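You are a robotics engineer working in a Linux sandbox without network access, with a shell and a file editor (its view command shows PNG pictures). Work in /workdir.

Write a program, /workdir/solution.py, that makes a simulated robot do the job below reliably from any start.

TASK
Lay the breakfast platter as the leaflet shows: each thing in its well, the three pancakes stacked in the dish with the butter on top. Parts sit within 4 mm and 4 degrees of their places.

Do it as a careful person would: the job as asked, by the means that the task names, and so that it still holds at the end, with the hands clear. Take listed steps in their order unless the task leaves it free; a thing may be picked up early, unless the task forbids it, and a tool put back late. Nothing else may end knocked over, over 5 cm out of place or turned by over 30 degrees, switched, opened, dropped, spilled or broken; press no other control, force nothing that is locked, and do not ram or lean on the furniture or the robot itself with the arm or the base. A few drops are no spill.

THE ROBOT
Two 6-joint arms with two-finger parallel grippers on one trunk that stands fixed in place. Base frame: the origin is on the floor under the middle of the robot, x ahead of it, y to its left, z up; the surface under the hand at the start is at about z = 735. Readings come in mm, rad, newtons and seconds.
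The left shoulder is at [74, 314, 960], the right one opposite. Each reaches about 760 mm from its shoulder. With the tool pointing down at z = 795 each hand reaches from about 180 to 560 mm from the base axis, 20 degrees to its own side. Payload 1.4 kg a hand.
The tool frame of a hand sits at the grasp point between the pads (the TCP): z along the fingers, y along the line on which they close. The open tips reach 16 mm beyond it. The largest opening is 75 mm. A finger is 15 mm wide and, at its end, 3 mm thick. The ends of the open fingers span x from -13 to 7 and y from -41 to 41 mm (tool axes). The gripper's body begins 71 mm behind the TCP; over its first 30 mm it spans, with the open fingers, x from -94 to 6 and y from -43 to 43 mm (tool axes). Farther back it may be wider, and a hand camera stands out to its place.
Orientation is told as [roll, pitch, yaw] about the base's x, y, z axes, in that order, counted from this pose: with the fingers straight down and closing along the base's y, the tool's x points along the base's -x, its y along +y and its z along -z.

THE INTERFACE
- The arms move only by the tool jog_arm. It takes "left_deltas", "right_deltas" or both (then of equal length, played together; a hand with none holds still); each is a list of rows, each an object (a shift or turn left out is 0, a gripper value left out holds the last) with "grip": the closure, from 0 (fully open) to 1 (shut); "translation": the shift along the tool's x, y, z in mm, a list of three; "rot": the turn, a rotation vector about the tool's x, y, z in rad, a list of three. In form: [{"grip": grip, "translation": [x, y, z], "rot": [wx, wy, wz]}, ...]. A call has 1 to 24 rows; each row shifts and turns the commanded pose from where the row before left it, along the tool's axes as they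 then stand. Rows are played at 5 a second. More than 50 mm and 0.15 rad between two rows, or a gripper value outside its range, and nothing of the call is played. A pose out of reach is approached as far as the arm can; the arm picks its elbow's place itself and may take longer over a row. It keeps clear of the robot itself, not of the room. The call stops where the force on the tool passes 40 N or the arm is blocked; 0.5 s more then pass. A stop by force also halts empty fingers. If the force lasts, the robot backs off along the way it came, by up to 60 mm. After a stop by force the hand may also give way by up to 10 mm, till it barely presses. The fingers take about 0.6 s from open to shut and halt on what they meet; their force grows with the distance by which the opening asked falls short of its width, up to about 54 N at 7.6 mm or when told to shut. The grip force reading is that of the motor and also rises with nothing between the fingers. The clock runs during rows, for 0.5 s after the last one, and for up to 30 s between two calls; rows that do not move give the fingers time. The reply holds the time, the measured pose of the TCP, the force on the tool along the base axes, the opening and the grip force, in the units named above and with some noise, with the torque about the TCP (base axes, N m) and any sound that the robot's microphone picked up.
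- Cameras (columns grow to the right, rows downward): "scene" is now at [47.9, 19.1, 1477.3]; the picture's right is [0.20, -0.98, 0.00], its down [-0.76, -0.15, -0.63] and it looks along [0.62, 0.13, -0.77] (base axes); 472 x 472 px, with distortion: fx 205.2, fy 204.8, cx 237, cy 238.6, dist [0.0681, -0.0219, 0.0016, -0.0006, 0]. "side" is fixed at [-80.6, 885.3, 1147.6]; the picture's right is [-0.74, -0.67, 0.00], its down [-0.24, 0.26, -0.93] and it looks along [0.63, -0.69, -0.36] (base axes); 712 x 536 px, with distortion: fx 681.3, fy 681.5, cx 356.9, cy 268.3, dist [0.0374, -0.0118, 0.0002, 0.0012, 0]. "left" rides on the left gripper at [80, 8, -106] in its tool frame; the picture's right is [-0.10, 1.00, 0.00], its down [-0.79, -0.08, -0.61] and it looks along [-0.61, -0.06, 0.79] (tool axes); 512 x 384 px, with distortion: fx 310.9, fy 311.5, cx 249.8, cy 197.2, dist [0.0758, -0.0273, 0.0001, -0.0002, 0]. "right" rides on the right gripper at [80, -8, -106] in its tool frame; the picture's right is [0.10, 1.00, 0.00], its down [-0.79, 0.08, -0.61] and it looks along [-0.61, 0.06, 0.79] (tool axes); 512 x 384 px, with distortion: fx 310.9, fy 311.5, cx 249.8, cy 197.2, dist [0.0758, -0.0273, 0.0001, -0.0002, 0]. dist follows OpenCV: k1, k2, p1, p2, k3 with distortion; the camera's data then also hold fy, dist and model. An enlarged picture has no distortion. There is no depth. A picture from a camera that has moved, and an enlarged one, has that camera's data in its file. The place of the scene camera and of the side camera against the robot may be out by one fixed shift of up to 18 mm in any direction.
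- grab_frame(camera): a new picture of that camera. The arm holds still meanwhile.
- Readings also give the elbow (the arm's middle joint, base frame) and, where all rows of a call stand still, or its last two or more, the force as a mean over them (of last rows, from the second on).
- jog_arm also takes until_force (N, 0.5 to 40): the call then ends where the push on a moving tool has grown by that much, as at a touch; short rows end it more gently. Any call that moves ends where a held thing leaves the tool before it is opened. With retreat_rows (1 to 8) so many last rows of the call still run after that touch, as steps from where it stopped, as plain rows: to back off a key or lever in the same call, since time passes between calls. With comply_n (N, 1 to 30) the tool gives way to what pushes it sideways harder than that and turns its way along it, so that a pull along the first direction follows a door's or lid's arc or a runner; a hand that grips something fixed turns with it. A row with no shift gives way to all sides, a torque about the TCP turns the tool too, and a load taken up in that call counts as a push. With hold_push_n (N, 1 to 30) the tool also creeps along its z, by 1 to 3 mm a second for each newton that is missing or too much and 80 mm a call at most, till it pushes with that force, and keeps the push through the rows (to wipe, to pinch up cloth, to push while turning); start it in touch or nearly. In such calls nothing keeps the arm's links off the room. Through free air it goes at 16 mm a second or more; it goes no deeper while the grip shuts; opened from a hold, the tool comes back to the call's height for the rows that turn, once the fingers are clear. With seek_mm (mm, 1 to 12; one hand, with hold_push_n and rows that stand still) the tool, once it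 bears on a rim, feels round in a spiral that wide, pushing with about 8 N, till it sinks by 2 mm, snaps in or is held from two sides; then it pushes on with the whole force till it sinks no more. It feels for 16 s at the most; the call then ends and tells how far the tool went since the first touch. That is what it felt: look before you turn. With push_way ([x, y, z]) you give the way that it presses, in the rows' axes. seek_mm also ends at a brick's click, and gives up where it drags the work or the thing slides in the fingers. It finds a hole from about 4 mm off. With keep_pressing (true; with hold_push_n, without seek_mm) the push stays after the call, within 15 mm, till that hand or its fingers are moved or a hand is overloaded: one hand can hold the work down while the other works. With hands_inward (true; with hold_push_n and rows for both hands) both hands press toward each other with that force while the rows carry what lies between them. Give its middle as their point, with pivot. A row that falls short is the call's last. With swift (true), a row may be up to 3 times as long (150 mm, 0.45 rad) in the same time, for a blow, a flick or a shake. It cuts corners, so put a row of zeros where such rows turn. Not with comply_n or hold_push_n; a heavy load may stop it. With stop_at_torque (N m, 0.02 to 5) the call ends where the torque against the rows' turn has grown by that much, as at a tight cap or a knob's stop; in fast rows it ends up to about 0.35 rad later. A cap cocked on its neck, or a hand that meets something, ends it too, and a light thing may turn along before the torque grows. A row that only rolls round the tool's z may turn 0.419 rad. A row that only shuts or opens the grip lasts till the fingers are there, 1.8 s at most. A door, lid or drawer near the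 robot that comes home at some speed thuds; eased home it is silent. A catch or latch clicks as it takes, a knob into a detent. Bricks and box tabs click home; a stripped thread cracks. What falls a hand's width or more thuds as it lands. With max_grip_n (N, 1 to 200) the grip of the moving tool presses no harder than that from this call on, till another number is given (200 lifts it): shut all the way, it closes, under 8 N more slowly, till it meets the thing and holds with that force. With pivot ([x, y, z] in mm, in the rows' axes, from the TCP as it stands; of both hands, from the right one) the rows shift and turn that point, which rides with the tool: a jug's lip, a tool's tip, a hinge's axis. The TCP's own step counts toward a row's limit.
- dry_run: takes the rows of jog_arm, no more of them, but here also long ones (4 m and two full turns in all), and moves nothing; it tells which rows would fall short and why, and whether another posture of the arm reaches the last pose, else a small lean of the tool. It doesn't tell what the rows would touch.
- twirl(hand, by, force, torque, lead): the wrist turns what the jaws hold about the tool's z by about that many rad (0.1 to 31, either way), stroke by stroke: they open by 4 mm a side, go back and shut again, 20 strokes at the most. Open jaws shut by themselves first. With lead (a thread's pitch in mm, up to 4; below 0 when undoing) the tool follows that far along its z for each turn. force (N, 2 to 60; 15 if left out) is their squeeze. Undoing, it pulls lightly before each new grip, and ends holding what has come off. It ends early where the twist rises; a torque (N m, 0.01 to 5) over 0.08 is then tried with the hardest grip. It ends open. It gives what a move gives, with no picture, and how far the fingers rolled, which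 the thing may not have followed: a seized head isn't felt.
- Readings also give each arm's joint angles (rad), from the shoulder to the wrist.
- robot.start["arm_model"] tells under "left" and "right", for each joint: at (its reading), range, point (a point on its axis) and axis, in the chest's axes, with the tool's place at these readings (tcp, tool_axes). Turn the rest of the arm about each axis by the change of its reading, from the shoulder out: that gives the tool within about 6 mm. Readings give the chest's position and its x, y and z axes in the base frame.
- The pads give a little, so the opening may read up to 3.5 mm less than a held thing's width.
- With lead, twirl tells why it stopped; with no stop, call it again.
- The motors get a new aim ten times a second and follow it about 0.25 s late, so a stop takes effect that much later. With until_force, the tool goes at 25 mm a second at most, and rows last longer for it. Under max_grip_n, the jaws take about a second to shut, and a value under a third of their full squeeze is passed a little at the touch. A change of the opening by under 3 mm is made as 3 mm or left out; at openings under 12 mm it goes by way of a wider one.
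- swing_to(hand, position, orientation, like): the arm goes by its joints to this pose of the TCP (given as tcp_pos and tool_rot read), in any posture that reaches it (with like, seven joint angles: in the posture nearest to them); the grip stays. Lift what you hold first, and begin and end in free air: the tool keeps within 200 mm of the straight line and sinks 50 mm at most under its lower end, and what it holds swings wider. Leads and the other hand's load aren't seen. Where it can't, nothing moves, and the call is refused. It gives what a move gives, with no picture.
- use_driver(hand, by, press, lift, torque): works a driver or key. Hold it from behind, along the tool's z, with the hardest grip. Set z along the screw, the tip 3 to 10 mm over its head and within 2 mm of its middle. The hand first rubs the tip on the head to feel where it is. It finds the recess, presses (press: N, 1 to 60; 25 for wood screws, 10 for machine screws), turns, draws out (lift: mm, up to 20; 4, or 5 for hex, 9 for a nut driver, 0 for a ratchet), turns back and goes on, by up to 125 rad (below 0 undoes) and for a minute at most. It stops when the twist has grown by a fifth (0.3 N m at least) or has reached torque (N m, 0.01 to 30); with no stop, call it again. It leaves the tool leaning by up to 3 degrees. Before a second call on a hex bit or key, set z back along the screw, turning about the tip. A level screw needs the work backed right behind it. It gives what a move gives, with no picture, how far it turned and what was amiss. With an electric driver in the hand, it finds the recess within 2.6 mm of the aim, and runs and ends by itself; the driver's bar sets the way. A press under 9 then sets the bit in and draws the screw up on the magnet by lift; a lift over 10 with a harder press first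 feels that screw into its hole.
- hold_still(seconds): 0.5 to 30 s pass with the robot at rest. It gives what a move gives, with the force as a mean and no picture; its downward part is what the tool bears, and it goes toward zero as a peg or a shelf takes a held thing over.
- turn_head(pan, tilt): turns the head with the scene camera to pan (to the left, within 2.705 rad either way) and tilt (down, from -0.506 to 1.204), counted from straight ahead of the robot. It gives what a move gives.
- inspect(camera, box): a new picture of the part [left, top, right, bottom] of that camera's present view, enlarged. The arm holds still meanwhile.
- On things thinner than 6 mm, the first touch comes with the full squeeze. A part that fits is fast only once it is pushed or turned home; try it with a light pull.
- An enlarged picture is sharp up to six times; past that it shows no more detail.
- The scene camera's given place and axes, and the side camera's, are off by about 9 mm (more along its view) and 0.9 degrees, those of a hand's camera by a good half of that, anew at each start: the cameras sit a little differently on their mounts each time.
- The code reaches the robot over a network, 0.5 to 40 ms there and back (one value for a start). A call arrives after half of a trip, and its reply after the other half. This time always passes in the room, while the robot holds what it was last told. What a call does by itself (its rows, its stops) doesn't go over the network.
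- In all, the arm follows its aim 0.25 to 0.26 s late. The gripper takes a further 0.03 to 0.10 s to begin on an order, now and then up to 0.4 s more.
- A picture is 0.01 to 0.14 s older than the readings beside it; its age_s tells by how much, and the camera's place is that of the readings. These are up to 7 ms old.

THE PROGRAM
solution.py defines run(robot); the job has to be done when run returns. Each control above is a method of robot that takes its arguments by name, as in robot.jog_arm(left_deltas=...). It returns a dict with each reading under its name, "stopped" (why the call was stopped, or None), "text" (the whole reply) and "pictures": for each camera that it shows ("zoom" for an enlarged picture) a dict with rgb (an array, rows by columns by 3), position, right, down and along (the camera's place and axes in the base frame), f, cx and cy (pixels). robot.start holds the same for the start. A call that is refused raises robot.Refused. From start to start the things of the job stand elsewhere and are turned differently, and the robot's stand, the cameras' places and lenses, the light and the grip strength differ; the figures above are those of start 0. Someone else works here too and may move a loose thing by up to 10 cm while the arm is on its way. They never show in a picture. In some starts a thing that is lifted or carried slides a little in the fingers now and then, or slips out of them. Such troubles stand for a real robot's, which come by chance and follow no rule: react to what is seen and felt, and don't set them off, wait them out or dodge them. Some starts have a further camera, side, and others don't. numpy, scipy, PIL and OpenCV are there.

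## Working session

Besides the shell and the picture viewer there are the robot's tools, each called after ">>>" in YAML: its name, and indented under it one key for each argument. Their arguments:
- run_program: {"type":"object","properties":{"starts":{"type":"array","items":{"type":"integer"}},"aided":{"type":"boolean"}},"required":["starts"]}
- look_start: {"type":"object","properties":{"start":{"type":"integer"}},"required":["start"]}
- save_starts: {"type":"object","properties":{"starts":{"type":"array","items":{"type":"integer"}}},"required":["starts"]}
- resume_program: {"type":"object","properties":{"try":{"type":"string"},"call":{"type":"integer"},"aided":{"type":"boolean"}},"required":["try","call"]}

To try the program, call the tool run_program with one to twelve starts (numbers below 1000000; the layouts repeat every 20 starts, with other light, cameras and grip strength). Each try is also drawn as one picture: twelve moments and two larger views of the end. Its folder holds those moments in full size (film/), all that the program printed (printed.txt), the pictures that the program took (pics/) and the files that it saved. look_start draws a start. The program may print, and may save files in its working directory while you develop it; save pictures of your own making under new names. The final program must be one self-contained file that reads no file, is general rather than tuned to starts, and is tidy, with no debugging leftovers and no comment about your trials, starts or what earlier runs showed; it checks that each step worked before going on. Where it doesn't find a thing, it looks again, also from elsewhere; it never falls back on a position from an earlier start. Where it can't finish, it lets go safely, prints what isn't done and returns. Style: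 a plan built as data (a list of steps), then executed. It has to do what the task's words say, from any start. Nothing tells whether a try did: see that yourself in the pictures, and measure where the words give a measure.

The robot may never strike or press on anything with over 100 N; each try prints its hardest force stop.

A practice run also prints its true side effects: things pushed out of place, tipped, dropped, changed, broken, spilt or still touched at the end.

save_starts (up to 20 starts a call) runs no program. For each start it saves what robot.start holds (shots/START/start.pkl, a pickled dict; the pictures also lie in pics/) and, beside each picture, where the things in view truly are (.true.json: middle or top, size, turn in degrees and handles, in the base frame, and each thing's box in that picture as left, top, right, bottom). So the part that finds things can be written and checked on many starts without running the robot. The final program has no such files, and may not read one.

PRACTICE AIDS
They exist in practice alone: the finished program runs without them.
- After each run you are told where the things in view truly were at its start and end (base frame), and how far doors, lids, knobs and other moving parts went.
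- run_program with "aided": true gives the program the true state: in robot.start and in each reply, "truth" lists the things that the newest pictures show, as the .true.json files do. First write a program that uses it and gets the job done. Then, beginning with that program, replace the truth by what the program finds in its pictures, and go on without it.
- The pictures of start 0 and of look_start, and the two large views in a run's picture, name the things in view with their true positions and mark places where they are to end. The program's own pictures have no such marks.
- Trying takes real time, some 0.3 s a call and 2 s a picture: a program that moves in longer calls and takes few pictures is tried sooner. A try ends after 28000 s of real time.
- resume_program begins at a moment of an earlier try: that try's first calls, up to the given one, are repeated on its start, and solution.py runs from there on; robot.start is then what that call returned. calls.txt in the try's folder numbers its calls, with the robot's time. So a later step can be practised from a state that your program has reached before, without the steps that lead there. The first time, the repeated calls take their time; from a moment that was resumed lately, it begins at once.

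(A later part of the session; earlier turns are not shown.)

View /workdir/pics/ends068.png

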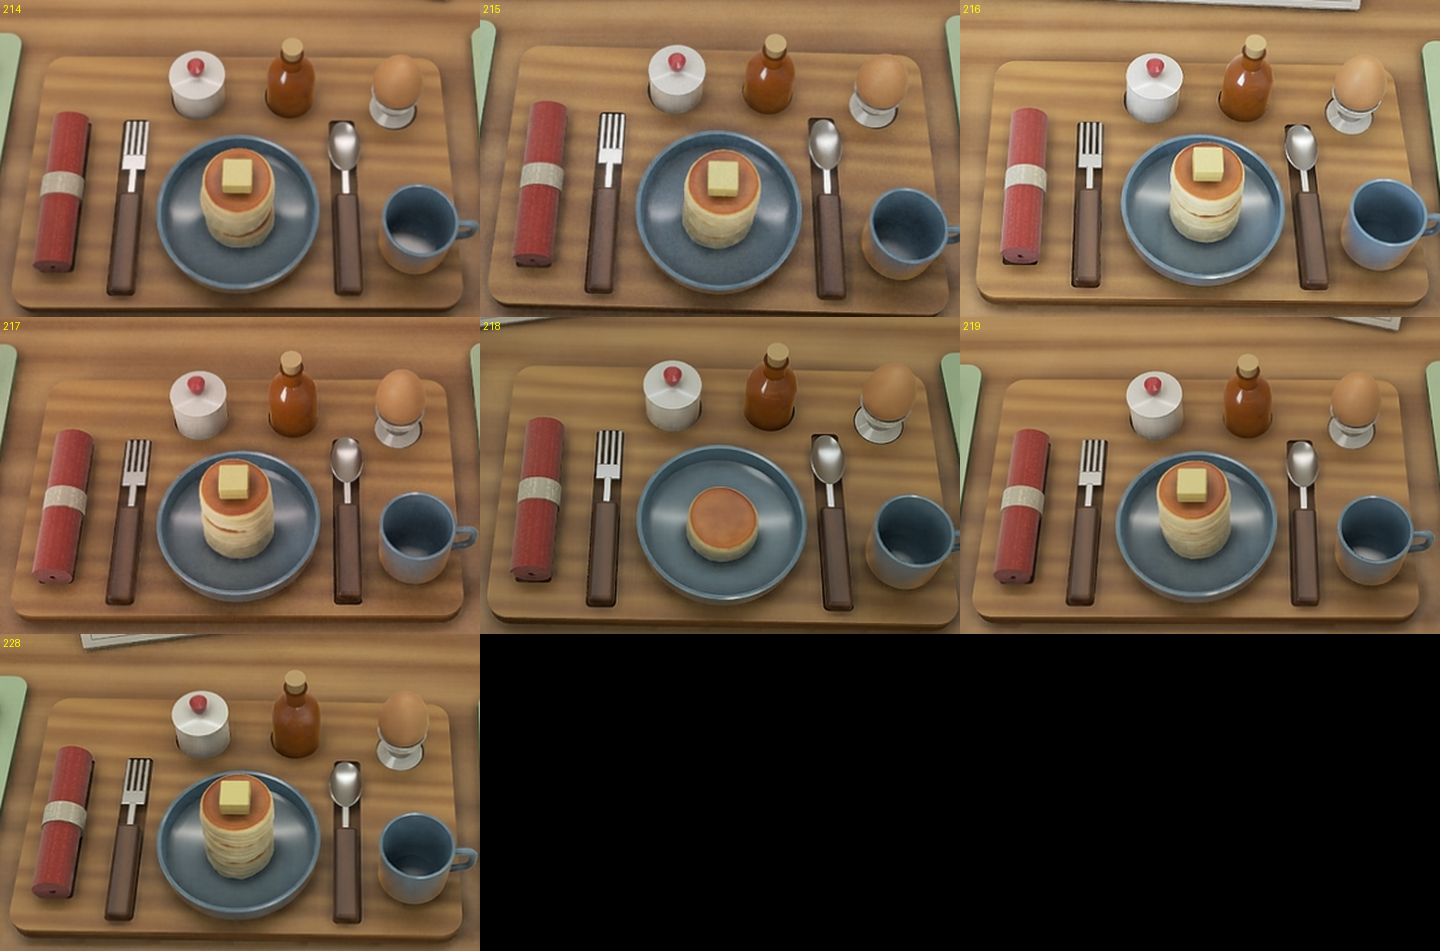

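```bash
cd /workdir; cat dev/src/l_job.py
```

```text
# ---------------------------------------------------------------- doing the job

HEAD_TILT = 1.05
LEFT_KINDS = ('dish', 'pancake', 'butter', 'egg cup', 'egg')    # for these, a search by hand begins on the left
ROUNDS, TRIES = 3, 14
MOST_LEEWAY = 3.7       # mm and degrees
# Where to try for a close fit, in mm along and across the fingers' pads; there is a new look before each round.
PECKS = ([(0, 0), (0, 0)], [(0, 0), (1.5, 0), (-1.5, 0)], [(0, 0), (0, 1.5), (0, -1.5)],
         [(2, 2), (-2, -2), (-2, 2), (2, -2), (0, 0)])
PADS = np.array([0, 0, 8.])


class Job:
    def __init__(self, robot):
        self.robot, self.world, self.head = robot, None, np.eye(4)
        self.arms = {hand: Arm(robot, hand) for hand in SIDES}
        self.models = {hand: arm.model for hand, arm in self.arms.items()}
        self.steps = [replace(step) for step in PLAN]

    # -- getting ready

    def park(self, arm):
        if not arm.parked:
            side = SIDES[arm.hand]
            T = arm.model.base() @ pose(rot_z(.9 * side) @ DOWN, (220, 540 * side, 980))
            if self.world is None:
                arm.follow([crossing(arm.model, arm.tool, T, False)])
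            else:
                arm.travel(T, Room(self.world), margin=25)
            arm.parked = True

    def use(self, hand):
        """Hand out an arm, with the other one out of its way."""
        self.park(next(arm for arm in self.arms.values() if arm.hand != hand))
        return self.arms[hand]

    def overview(self):
        """The whole table in one sharp picture from the head."""
        for arm in self.arms.values():
            self.park(arm)
        lens = self.robot.start['pictures']['scene']
        size = int(.62 * lens['f'])
        corners = [(int(lens['cx'] + i * (size - 4)), int(lens['cy'] + .42 * lens['f'] - j * (size - 4)))
                   for j in (1, 1.6) for i in (-1.5, -.5, .5)]
        view = mosaic([View(self.robot.inspect(camera='scene', box=[u, v, u + size, v + size])['pictures']['zoom'], 'scene')
                       for u, v in corners])
        view.pose, view.slack = self.head @ view.told, 1.5
        return view

    def prepare(self):
        self.robot.turn_head(pan=0., tilt=HEAD_TILT)
        for _ in range(3):
            view = self.overview()
            fit = fit_platter(view, search_platter(view, pose(p=(430, 0, PLATTER_TOP)), 200, 15 * DEG), (6, 4, 3, 2, 1.5, 1, 1))
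            if fit.match[0] > .7:
                break
        else:
            raise Trouble('the platter is not to be seen')
        centre = view.on_plane(view.project(fit.pose[:3, 3]), PLATTER_TOP)
        self.world = world = World(pose(rot_z(heading(fit.pose)), centre))
        self.head = world.platter @ inverse(fit.pose)
        view.pose = self.head @ view.told
        world.slab.pose = shifted(world.slab.pose, view.pose[:3, 3] - view.told[:3, 3])
        world.wood['scene'] = wood_tone(view, world.platter)
        world.find_boards(view)
        world.find_leaflet(view)
        world.things = sorted((Thing(step.kind) for step in self.steps), key=lambda thing: list(LOOKS).index(thing.kind))
        self.spot_all(view, FOUND)
        world.find_clutter(view)
        for hand in SIDES:
            self.calibrate(self.use(hand))
        world.slab.pose = pose(p=SLAB_CENTRE + np.mean([model.values[0, :3] for model in self.models.values()], 0))
        for thing in world.things:
            if thing.pose is None:
                with suppress(Trouble):
                    self.find(thing)

    def calibrate(self, arm, count=10):
        """Learn the arm's errors from pictures of the platter, taken in postures as unlike as can be."""
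        world, room = self.world, Room(self.world)
        spots = apply(world.platter, np.array([(0., 0, 0), (-40, 90, 0), (-40, -90, 0), (40, 90, 0), (40, -90, 0)]))
        options = [viewpoints(arm.model, room, spot, 265, tilts((0, 1), (18, 6), (36, 10)), 45) for spot in spots]
        T, q, cost = (np.concatenate(column) for column in zip(*options))
        q, novelty, waiting, tones = q * (2, 1.5, 1, 1, 1.5, .7), 2 - cost + T[:, 2, 2] * -.1, [], []
        for _ in range(count + 6):
            chosen = novelty.argmax()
            novelty = np.minimum(novelty, np.linalg.norm(q - q[chosen], axis=1) - .3 * cost)
            novelty[chosen] = -np.inf
            arm.travel(T[chosen], room, FULL_OPENING, 45)
            waiting.append((arm.look(), arm.joints, arm.aim - arm.joints))
            for sighting in waiting[::-1]:
                view, joints, drive = sighting
                view.pose = arm.model.tool(joints, drive) @ arm.model.mount()
                view.blockers = []
                fit = fit_platter(view, search_platter(view, world.platter, 60, 9 * DEG), (8, 6, 5, 4, 3, 2, 1.5, 1, .7))
                if fit.match[0] < .75 or fit.sight[0] < .2:
                    break
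                waiting.pop()
                tones.append(wood_tone(view, fit.pose))
                log('cal', arm.hand, fit.pose[:3, 3] - world.platter[:3, 3])
                lever = np.eye(6)
                lever[:3, 3:] = np.cross(np.eye(3), view.pose[:3, 3] - fit.pose[:3, 3])
                arm.model.learn(joints, drive, world.platter @ inverse(fit.pose) @ view.pose, lever.T @ fit.information @ lever)
            if len(tones) >= count:
                break
        if len(tones) < 5:
            raise Trouble(f'the {arm.hand} camera does not make out the platter')
        world.wood[arm.hand] = np.median(tones, 0)

    # -- finding and measuring

    def spot(self, thing, view, least_grade):
        """Search a picture for a lost thing."""
        world = self.world
        world.mark_wells(view)
        fit = world.search(thing, view)
        if fit is not None and fit.grade > .3:
            fit = world.refine(thing, fit.pose, [view])
        log('spot', thing.kind, fit)
        if fit is not None and fit.grade > least_grade:
            view.slack = 2.
            thing.pose, thing.views = fit.pose, [view]
            thing.mirages += [fit.pose[:3, 3]] * (view.camera == 'scene')
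            if world.near_seat(thing, fit.pose):
                with suppress(Trouble):
                    self.study(thing)

    def spot_all(self, view, least_grade):
        for thing in self.world.things:
            if thing.pose is None:
                self.spot(thing, view, least_grade)

    def survey(self):
        """See from the head whether all is where it is thought to be; look closer at what is not, and search for what is lost."""
        world, view = self.world, self.overview()
        fit = self.platter_in(view)
        if fit is not None:
            self.follow_platter(fit.pose)
            view.pose = world.platter @ inverse(fit.pose) @ view.pose
        self.spot_all(view, CLEAR)      # first, as what is lost may hide part of what is known
        world.mark_wells(view)
        steady = []
        for thing in sorted(world.others(), key=lambda thing: -thing.pose[2, 3]):
            before = thing.pose
            if not any(other in steady for other in world.upon(thing)) and not world.confirms(thing, view):
                with suppress(Trouble):
                    thing.views = []
                    self.study(thing)
            if thing.pose is not None and np.linalg.norm((thing.pose - before)[:3, 3]) < 3:
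                steady.append(thing)
        self.spot_all(view, FOUND)

    def find(self, thing):
        """Look for a lost thing from the head, then with the hands' cameras, nearest to where it last was first."""
        self.survey()
        x, y = self.world.platter[:2, 3]
        spots = [np.array([max(x + dx, 200), y + dy, BOARD_TOP]) for dx in (-170, 10, 170) for dy in range(-450, 451, 180)]
        origin = np.array([0, y + (400 if thing.kind in LEFT_KINDS else -400), 0])
        if thing.lost_at is not None:
            origin = thing.lost_at
            spots.append(origin)
        for spot in sorted(spots, key=lambda spot: np.linalg.norm((spot - origin)[:2])):
            if thing.pose is None:
                with suppress(Trouble):
                    self.spot(thing, self.look_at(np.r_[spot[:2], BOARD_TOP], 300), CLEAR)
        if thing.pose is None:
            thing.mirages = []
            raise Hopeless(f'the {thing.kind} is nowhere to be seen')

    def look_at(self, point, distance, thing=None, unlike=()):
        """A hand's picture of a point or a thing: from above, or from a direction unlike those of some earlier pictures."""
        world, room, best = self.world, Room(self.world), (np.inf,)
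        leans = np.array(tilts((0, 1), (15, 6), (30, 10), (45, 12), (58, 14)))
        ways = leans[:, :, 2]
        costs = 3 * (np.max([(ways @ unit(view.pose[:3, 3] - point)) ** 2 for view in unlike], 0) if unlike else 1 - ways[:, 2])
        if thing is not None:
            surface = apply(thing.pose, thing.shape.points[:60])
            costs += [-6 * unhidden(eye, surface, world.hiding(eye, point, thing.shape.radius, thing)).mean()
                      for eye in point + distance * ways]
        for hand, arm in self.arms.items():
            T, _, cost = viewpoints(arm.model, room, point, distance, leans)
            cost += .6 * arm.parked + costs[(((T @ arm.model.mount())[:, :3, 3] - point) @ ways.T).argmax(1)]
            if len(cost) and cost.min() < best[0]:
                best = (cost.min(), hand, T[cost.argmin()])
        if not np.isfinite(best[0]):
            if distance < 300:
                return self.look_at(point, distance + 40, thing, unlike)
            raise Trouble('no camera can get there')
        arm = self.use(best[1])
        arm.travel(best[2], room, FULL_OPENING)
        view = arm.look()
        self.anchor(arm, view)
        return view

    def platter_in(self, view):
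        """The fit of the platter in a picture; None if too little of it shows."""
        world, reaches = self.world, (5, 4, 3, 2, 1.5, 1, .7)
        hiding = view.blockers + [thing.triangles() for thing in world.others() if world.on_platter(thing.pose, 60)]
        if view.sees(apply(world.platter, PLATTER_EDGES[0]), hiding).sum() < 30:
            return None
        fit = fit_platter(view, world.platter, reaches, hiding, lambda T: pull_toward(T, world.platter, 2.5, .25 * DEG))
        if fit.match[0] > .55:
            return fit
        start = search_platter(view, world.platter, 110, 21 * DEG)
        other = fit_platter(view, start, reaches, view.blockers, lambda T: pull_toward(T, start, 3, .6 * DEG))
        log('platter?', fit.match, other.match, (other.pose - world.platter)[:3, 3])
        return other if other.match[0] > .7 else None

    def follow_platter(self, T):
        change = twist_between(self.world.platter, T, T[:3, 3])
        log('anchor', change[:3], change[3:] / DEG)
        if np.linalg.norm(change[:2]) > 5 or abs(change[5]) > 1.2 * DEG:
            self.world.move_platter(T)

    def anchor(self, arm, view):
        """Where a hand's picture shows the platter, let that correct the hand's pose, or the platter's if it has moved."""
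        fit = self.platter_in(view)
        if fit is not None:
            self.follow_platter(fit.pose)
            correction = self.world.platter @ inverse(fit.pose)
            arm.offset, view.pose = correction @ arm.offset, correction @ view.pose
            view.blockers = [apply(correction, triangles) for triangles in view.blockers]
            if arm.load is not None:
                arm.load.pose = arm.tool @ arm.held

    def measure(self, thing, view):
        """Bring a thing's pose up to date with a hand's picture of it."""
        world = self.world
        world.mark_wells(view)
        fit = world.locate(thing, view)
        if fit.sight[0] < .2:
            return
        views = thing.views[-2:] + [view]
        joint = world.refine(thing, fit.pose, views)
        if len(views) > 1 and (joint.match[-1] < fit.match[0] - .15 or min(joint.match) < .4):
            views = [view]
            joint = world.refine(thing, fit.pose, views)
        log('measure', thing, joint)
        if fit.grade < .4 or max(fit.grade, joint.grade) < world.least_grade(thing, joint):
            log('missing', thing, fit)
            world.miss(thing)
            raise Trouble(f'the {thing.kind} is not where it was')
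        view.slack = .5 if world.on_platter(joint.pose) else 1.5
        thing.pose, thing.views, thing.hidden, thing.lost_at = joint.pose, views, False, None

    def study(self, thing):
        """Measure a thing from two sides; it takes three to tell which way an egg points."""
        distance = 140 + 2 * max(thing.shape.radius / 1.5, 25)
        for _ in range(3):
            if sum(view.camera != 'scene' for view in thing.views) < (3 if thing.kind == 'egg' else 2):
                self.measure(thing, self.look_at(thing.pose[:3, 3], distance, thing, thing.views))

    def measure_held(self, arm, view):
        """Measure how the load sits in the fingers."""
        world, thing, tool, expected = self.world, arm.load, arm.tool, arm.load.pose
        pads, axes = apply(tool, PADS), tool[:3, :3]
        shape = thing.shape.squeezed(arm.held[1, :3], min((arm.opening + 1) / 56, 1)) if thing.kind in SQUASH else thing.shape
        world.mark_wells(view)

        def fit_from(start, give):
            def prior(T):
                leeway = np.array([1.5 * give, .8, .8 * give, DEG, 2.5 * DEG * give, DEG])
                weights, lever = np.kron(np.eye(2), axes.T) / leeway[:, None], np.eye(6)
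                lever[:3, 3:] = np.cross(np.eye(3), T[:3, 3] - pads)
                return weights @ lever, weights @ twist_between(T, start, pads)
            return world.fit(thing, start, [view], (4, 3, 2, 1.5, 1, 1), prior, shape, fussy=.15)

        def between_pads(T):
            x, y, z = apply(inverse(tool) @ T, shape.points).T
            return ((np.abs(x) < 6) & (np.abs(y) > arm.opening / 2 - 1.5) & (np.abs(z) < 14)).any()

        def evidence(fit):
            uv = view.project(outline(shape, fit.pose, view, view.blockers, 400)[0])
            return fit.contrast * len(np.unique(uv // 6, axis=0)) ** .6 * fit.colour ** .3
        fit = fit_from(expected, .8)
        if fit.merit < 1.2 and thing.kind not in RIVALS:
            slips = [twisted(expected, np.r_[-z * UP, axes[:, 1] * a * DEG], pads)
                     for z in range(0, 29, 5) for a in range(-24, 25, 12)]
            others = [fit_from(T, 2.) for T in slips if between_pads(T)]
            other = max((other for other in others if between_pads(other.pose)), key=evidence, default=fit)
            fit = other if evidence(other) > 1.22 * evidence(fit) else fit
        log('held', thing, fit, twist_between(expected, fit.pose, pads)[:3] @ axes, twist_between(expected, fit.pose, pads)[3:] @ axes / DEG)
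        if fit.grade > .3:
            thing.pose, arm.held = fit.pose, inverse(tool) @ fit.pose

    # -- moving things

    def below(self, step):
        """The step whose thing this step's thing rests on, if any."""
< truncated lines 292-299 >
...small offset."""
        T, below = shifted(self.place_of(step), step.let_go * UP + step.aim_off), self.below(step)
        if below is not None:
            share = .5 if step.well == 'dish' else 1.
            T = shifted(T, share * (below.thing.pose - self.place_of(below))[:3, 3] * (1, 1, 0))
        return T

    def error(self, step):
        """How far a step's thing is from its place: a shift in mm and a turn in degrees."""
        T, place = step.thing.pose, self.place_of(step)
        if step.kind in ('napkin', 'pancake'):
            angle = np.arccos(min(abs(T[:3, 2] @ place[:3, 2]), 1))
        else:
            angle = angle_between(T, place @ symmetries(step.kind, 360)).min()
        return (T - place)[:3, 3], angle / DEG

    def done(self, step):
        if step.thing is None or step.thing.pose is None or step.thing.hidden:
            return False
        shift, angle = self.error(step)
        return max(np.linalg.norm(shift), angle) < step.leeway

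    def hover(self, arm, T, room, least, opening):
        """A pose above T at which the hand is clear of everything."""
        for height in range(least, 200, 10):
            above = within_reach(arm.model, shifted(T, height * way_out(T)))
            if room.hand_gap(arm.hand, posture(arm.model, above)[0], above, opening, 6) > 10:
                break
        return above

    def approach(self, thing, step):
        """Plan a move, and look at its thing from over the grasp until the plan stands; None if no move is needed after all."""
        world, ready = self.world, None
        for _ in range(5):
            if thing.kind == 'egg' or on_edge(thing.kind, thing.pose):
                self.study(thing)
            if thing is step.thing and self.done(step):
                return None
            move = plan_move(world, self.models, thing, self.goal(step) if thing is step.thing else None, ready)
            arm, T = self.use(move.hand), thing.pose @ move.grasp
            if ready and ready[0] == move.hand and arm.near(T, .3, 30):
                return move
            room = Room(world)
            arm.travel(self.hover(arm, T, room, 55, FULL_OPENING), room, FULL_OPENING)
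            view, ready = arm.look(), (move.hand, arm.tool)
            if world.on_platter(thing.pose):
                self.anchor(arm, view)
            self.measure(thing, view)
        raise Trouble(f'no steady view of the {thing.kind}')

    def pick(self, thing, move):
        """Close the fingers on a thing and lift it; return the tool's pose at the grasp."""
        world, arm, T = self.world, self.arms[move.hand], thing.pose @ move.grasp
        room, q = Room(world, thing), posture(arm.model, T)[0]
        choices = [(min(move.width + spare, FULL_OPENING), margin) for spare, margin in ((22, 6), (18, 3), (13, 2), (9, 2))]
        opening = next((width for width, margin in choices if room.hand_gap(arm.hand, q, T, width, margin) > .8), move.width + 7)
        if thing.kind in BITES:
            opening = arm.prime(move.width - BITES[thing.kind], opening)
        world.failures.append((arm.hand, T))
        above = self.hover(arm, T, Room(world), 20, opening)
        arm.go_straight(above, closure(opening))
        arm.settle(above, PADS, within(1.5, 5, 2.5), 3)
        if world.shows_gone(thing, arm.look()):
            raise Trouble(f'the {thing.kind} is no longer under the fingers')
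        arm.go_straight(shifted(T, 2 * way_out(T)))
        held_up = arm.miss(T, PADS)[2] < -8     # then edging on would only press harder on what is in the way
        miss = arm.settle(T, PADS, within(1, 1, 1.5), 0 if held_up else 10)
        if np.linalg.norm(miss) > 5:
            raise Trouble(f'the fingers did not get down around the {thing.kind}')
        if thing.kind in BITES:
            arm.pinch(move.width - BITES[thing.kind], GRASPS[thing.kind].force)
        else:
            arm.shut(GRASPS[thing.kind].force)
        log('pick', thing.kind, move.hand, move.final, 'tilt', np.arccos(-T[2, 2]) / DEG, 'open', opening, 'miss', miss, 'opening', arm.opening, arm.reply[arm.hand + '_finger_force'])
        thing.views, thing.mirages, thing.lost_at = [], [], None
        if not -SQUASH.get(thing.kind, min(5.5, .65 * move.width)) < arm.opening - move.width < 6:
            raise Trouble(f'the fingers did not close on the {thing.kind} as expected')
        off, T = inverse(arm.tool) @ T, arm.tool
        arm.load, arm.held = thing, pose(rot_y(turn_of(off)[1]), off[:3, 3] * (1, 0, 1)) @ move.held
        arm.rise(25)
        world.failures.pop()
        return T

    def release_pose(self, arm, target, room, steady):
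        """The tool's pose that brings the load to a target, or to just above it.

        The load is turned as suits the arm best, and if `steady`, as little as may be.
        """
        T = target @ symmetries(arm.load.kind, 72) @ inverse(arm.held)
        T = np.concatenate([shifted(T, lift * UP) for lift in (0, 1.5, 3, 5)])
        cost = strain(arm.model, T, arm.opening, room, GRASPS[arm.load.kind].slant) + 1.5 * (T[:, 2, 3] - T[0, 2, 3])
        cost += steady * np.minimum(4 * angle_between(arm.tool, T), 2)
        if not np.isfinite(cost).any():
            raise Trouble(f'the {arm.load.kind} cannot be put there the way it is held')
        return T[cost.argmin()]

    def deliver(self, arm, target, step=None):
        """Carry the load to a resting place or to a step's goal, measure how it hangs over that, and set it down."""
        looks, rounds = 0, list(PECKS)
        for _ in range(6 + 2 * len(PECKS)):
            room = Room(self.world, arm.load)
            T = self.release_pose(arm, self.goal(step) if step else target, room, looks > 0)
            depth = max(step.sinks - (T @ arm.held - self.place_of(step))[2, 3], 0) if step else 0
            if not (looks and arm.near(T, .2, 20)):
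                arm.travel(shifted(T, (SLIDE + 8) * UP), room)
                looks = 1
            elif looks == 1 and step:
                arm.go_straight(shifted(T, (depth + 7) * UP))
                looks = 2
            elif self.lower(arm, T, depth, rounds.pop(0)) or not rounds:
                return
            else:
                arm.go_straight(shifted(T, (depth + 9) * UP))
            view = arm.look()
            self.anchor(arm, view)
            self.measure_held(arm, view)
        raise Trouble(f'the {arm.load.kind} does not stay put in the fingers')

    def lower(self, arm, T, depth, pecks):
        """Lower the load until the tool is at T, which takes it `depth` mm into a close fit; tell whether it got past the rim."""
        load = apply(T @ arm.held, arm.load.shape.vertices)
        foot = apply(inverse(T), np.r_[(T @ arm.held)[:2, 3], load[:, 2].min()])
        across = unit(T[:3, 1] * (1, 1, 0))
        leeway = within(.6, 1, .8 if arm.load.shape.radius > 60 else 1.5)
        self.world.failures.append((arm.hand, T))
        if arm.miss(T, foot)[2] < -depth - 14:
            arm.go_straight(shifted(T, (depth + 6) * UP))
        for x, y in pecks:
            aim = shifted(T, x * np.cross(across, UP) + y * across)
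            miss = arm.settle(shifted(aim, max(depth - 1, 0) * UP), foot, leeway, 16, hover=(3, 9))
            if np.linalg.norm(miss) > 4:
                raise Trouble(f'the {arm.load.kind} does not get over its place')
            log('above', miss)
            miss = arm.set_down(aim, foot)
            log('down', miss, depth)
            home = miss[2] > -.6 * depth or depth < 3
            if home:
                break
        self.world.failures.pop()
        return home

    def put(self, move, step, origin, grasp):
        """Set the load down as planned; failing that, back where it came from. Then let go and see where it is."""
        arm, thing = self.arms[move.hand], self.arms[move.hand].load
        for target, goal_of in ((move.target, step if move.final else None), (origin, None)):
            try:
                self.deliver(arm, target, goal_of)
                break
            except Trouble as trouble:
                if arm.load is None:
                    raise
                print(f'{step.kind}: {trouble}')
                self.world.failures.append((arm.hand, grasp))
                arm.rise(20)
        else:
            arm.travel(shifted(grasp, 25 * UP), Room(self.world, thing))
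            arm.go_straight(grasp)
        self.let_go(arm)
        view = arm.look()
        self.anchor(arm, view)
        self.measure(thing, view)
        if move.final:
            step.leeway = min(step.leeway + .3, MOST_LEEWAY)
            self.study(thing)
            shift = self.error(step)[0]
            if step.well in SLOTS and not self.done(step) and np.linalg.norm(shift) < 9:
                step.aim_off = np.clip(step.aim_off - shift * (.5, .5, 0), -3, 3)

    def let_go(self, arm):
        """Open the fingers as far as there is room, and take the hand up and away."""
        thing, T, width = arm.load, arm.tool, max(arm.opening, GRASPS[arm.load.kind].width.min())
        thing.pose, room = T @ arm.held, Room(self.world, thing)
        spare = next((spare for spare in (16, 12, 8)
                      if room.hand_gap(arm.hand, arm.q, shifted(T, 2 * UP), width + spare, 2) > .8), 6)
        arm.open_to(max(width + spare, 13))
        log('opened', spare, (arm.tool - T)[:3, 3])
        arm.go_straight(self.hover(arm, T, Room(self.world), 70 if thing.shape.radius > 60 else 55, FULL_OPENING))
        arm.open_to(FULL_OPENING)

    def in_the_way(self, step):
        """The topmost thing, if any, that lies on this step's thing or on its place."""
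        earlier = [other.thing for other in self.steps[:self.steps.index(step)] if other.well == step.well or self.done(other)]
        thing, found = step.thing, []
        for T, level in ((thing.pose, thing.pose[2, 3]), (self.place_of(step), 0)):
            covered = np.zeros(GRID.shape[0] * GRID.shape[1], bool)
            covered[cells(apply(T, thing.shape.points))] = True
            found += [other for other in self.world.others(thing) if other not in earlier
                      and other.pose[2, 3] > level and covered[cells(other.points())].sum() > 120]
        return max(found, key=lambda other: other.pose[2, 3], default=None)

    def neighbour(self, thing):
        """The nearest thing, if any, that may keep the hand from a thing and is not in its place yet."""
        placed = [step.thing for step in self.steps if self.done(step)]
        distances = {other: np.linalg.norm((other.pose - thing.pose)[:2, 3]) - other.shape.radius
                     for other in self.world.others(thing) if other not in placed}
        return min((other for other in distances if distances[other] < 100), key=distances.get, default=None)

    def assign(self, step):
        """Give a step the nearest thing of its kind that no earlier step has. A lost one counts as near: it may be in the way."""
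        taken, place = [other.thing for other in self.steps[:self.steps.index(step)]], self.place_of(step)
        free = [thing for thing in self.world.things if thing.kind == step.kind and thing not in taken]
        step.thing = min(free, key=lambda thing: 10 if thing.pose is None else np.linalg.norm((thing.pose - place)[:3, 3]))
        step.thing.seat = step.seat

    def next_step(self):
        """The first step that is not done, or no longer, and that can be tried."""
        for step in self.steps:
            self.assign(step)
            below = self.below(step)
            if self.done(step):
                step.leeway = MOST_LEEWAY
            elif step.tries > 0 and (below is None or self.done(below)):
                return step
        return None

    def work_on(self, step):
        """Search for a step's thing, clear the way for it, or move it toward its place."""
        thing = step.thing
        step.tries -= 1
        try:
            if thing.pose is None:
                self.find(thing)
                return
            thing = self.in_the_way(step) or (step.dead_ends > 1 and self.neighbour(thing)) or thing
            step.dead_ends = min(step.dead_ends, 1) if thing is step.thing else 0
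            move = self.approach(thing, step)
            if move is not None:
                origin = thing.pose
                self.put(move, step, origin, self.pick(thing, move))
            log('error', step.kind, *self.error(step))
        except Trouble as trouble:
            print(f'{step.kind}: {trouble}')
            self.recover()
            if isinstance(trouble, Hopeless):
                step.tries, step.dead_ends, step.leeway = step.tries - 2, step.dead_ends + 1, MOST_LEEWAY
                self.look_again(thing)

    def look_again(self, thing):
        """Measure a thing and what is around it afresh; if no hand's camera gets to see it, it counts as lost."""
        if thing.pose is None:
            return
        thing.views = []
        with suppress(Trouble):
            self.study(thing)
            self.survey()
        if thing.pose is not None and not thing.views:
            thing.lose()

    def recover(self):
        """Free the hands and bring them into open air; a load is first lowered onto what is under it."""
        for arm in self.arms.values():
            if not arm.parked:
                with suppress(Trouble):
                    if arm.load is not None:
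                        thing, bottom = arm.load, apply(arm.tool @ arm.held, arm.load.shape.points)
                        arm.go_straight(shifted(arm.tool, -max(Room(self.world, thing).gap(bottom, 0), 0) * UP))
                        thing.pose = arm.tool @ arm.held
                with suppress(Trouble):
                    arm.open_to(min(arm.opening + 14, FULL_OPENING))
                    if arm.tool[2, 3] < PLATTER_TOP + 250:
                        arm.rise(60)

    def lay(self):
        """Go through the plan, and again if a look at the whole shows that something is amiss."""
        for _ in range(ROUNDS):
            for step in self.steps:
                step.tries = TRIES
            for step in iter(self.next_step, None):
                self.work_on(step)
            with suppress(Trouble):
                self.survey()
            if all(self.done(step) for step in self.steps):
                break

    def finish(self):
        """Take the hands clear, and tell how the job stands."""
        with suppress(self.robot.Refused):
            self.recover()
        for arm in self.arms.values():
            with suppress(Trouble, self.robot.Refused):
                self.park(arm)
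        undone = [step.kind for step in self.steps if not self.done(step)]
        print('Not in its place: ' + ', '.join(undone) if undone else 'The platter is laid.')


def run(robot):
    job = Job(robot)
    try:
        job.prepare()
        job.lay()
    except (Trouble, robot.Refused) as trouble:
        print(f'Giving up: {trouble}')
    job.finish()
```

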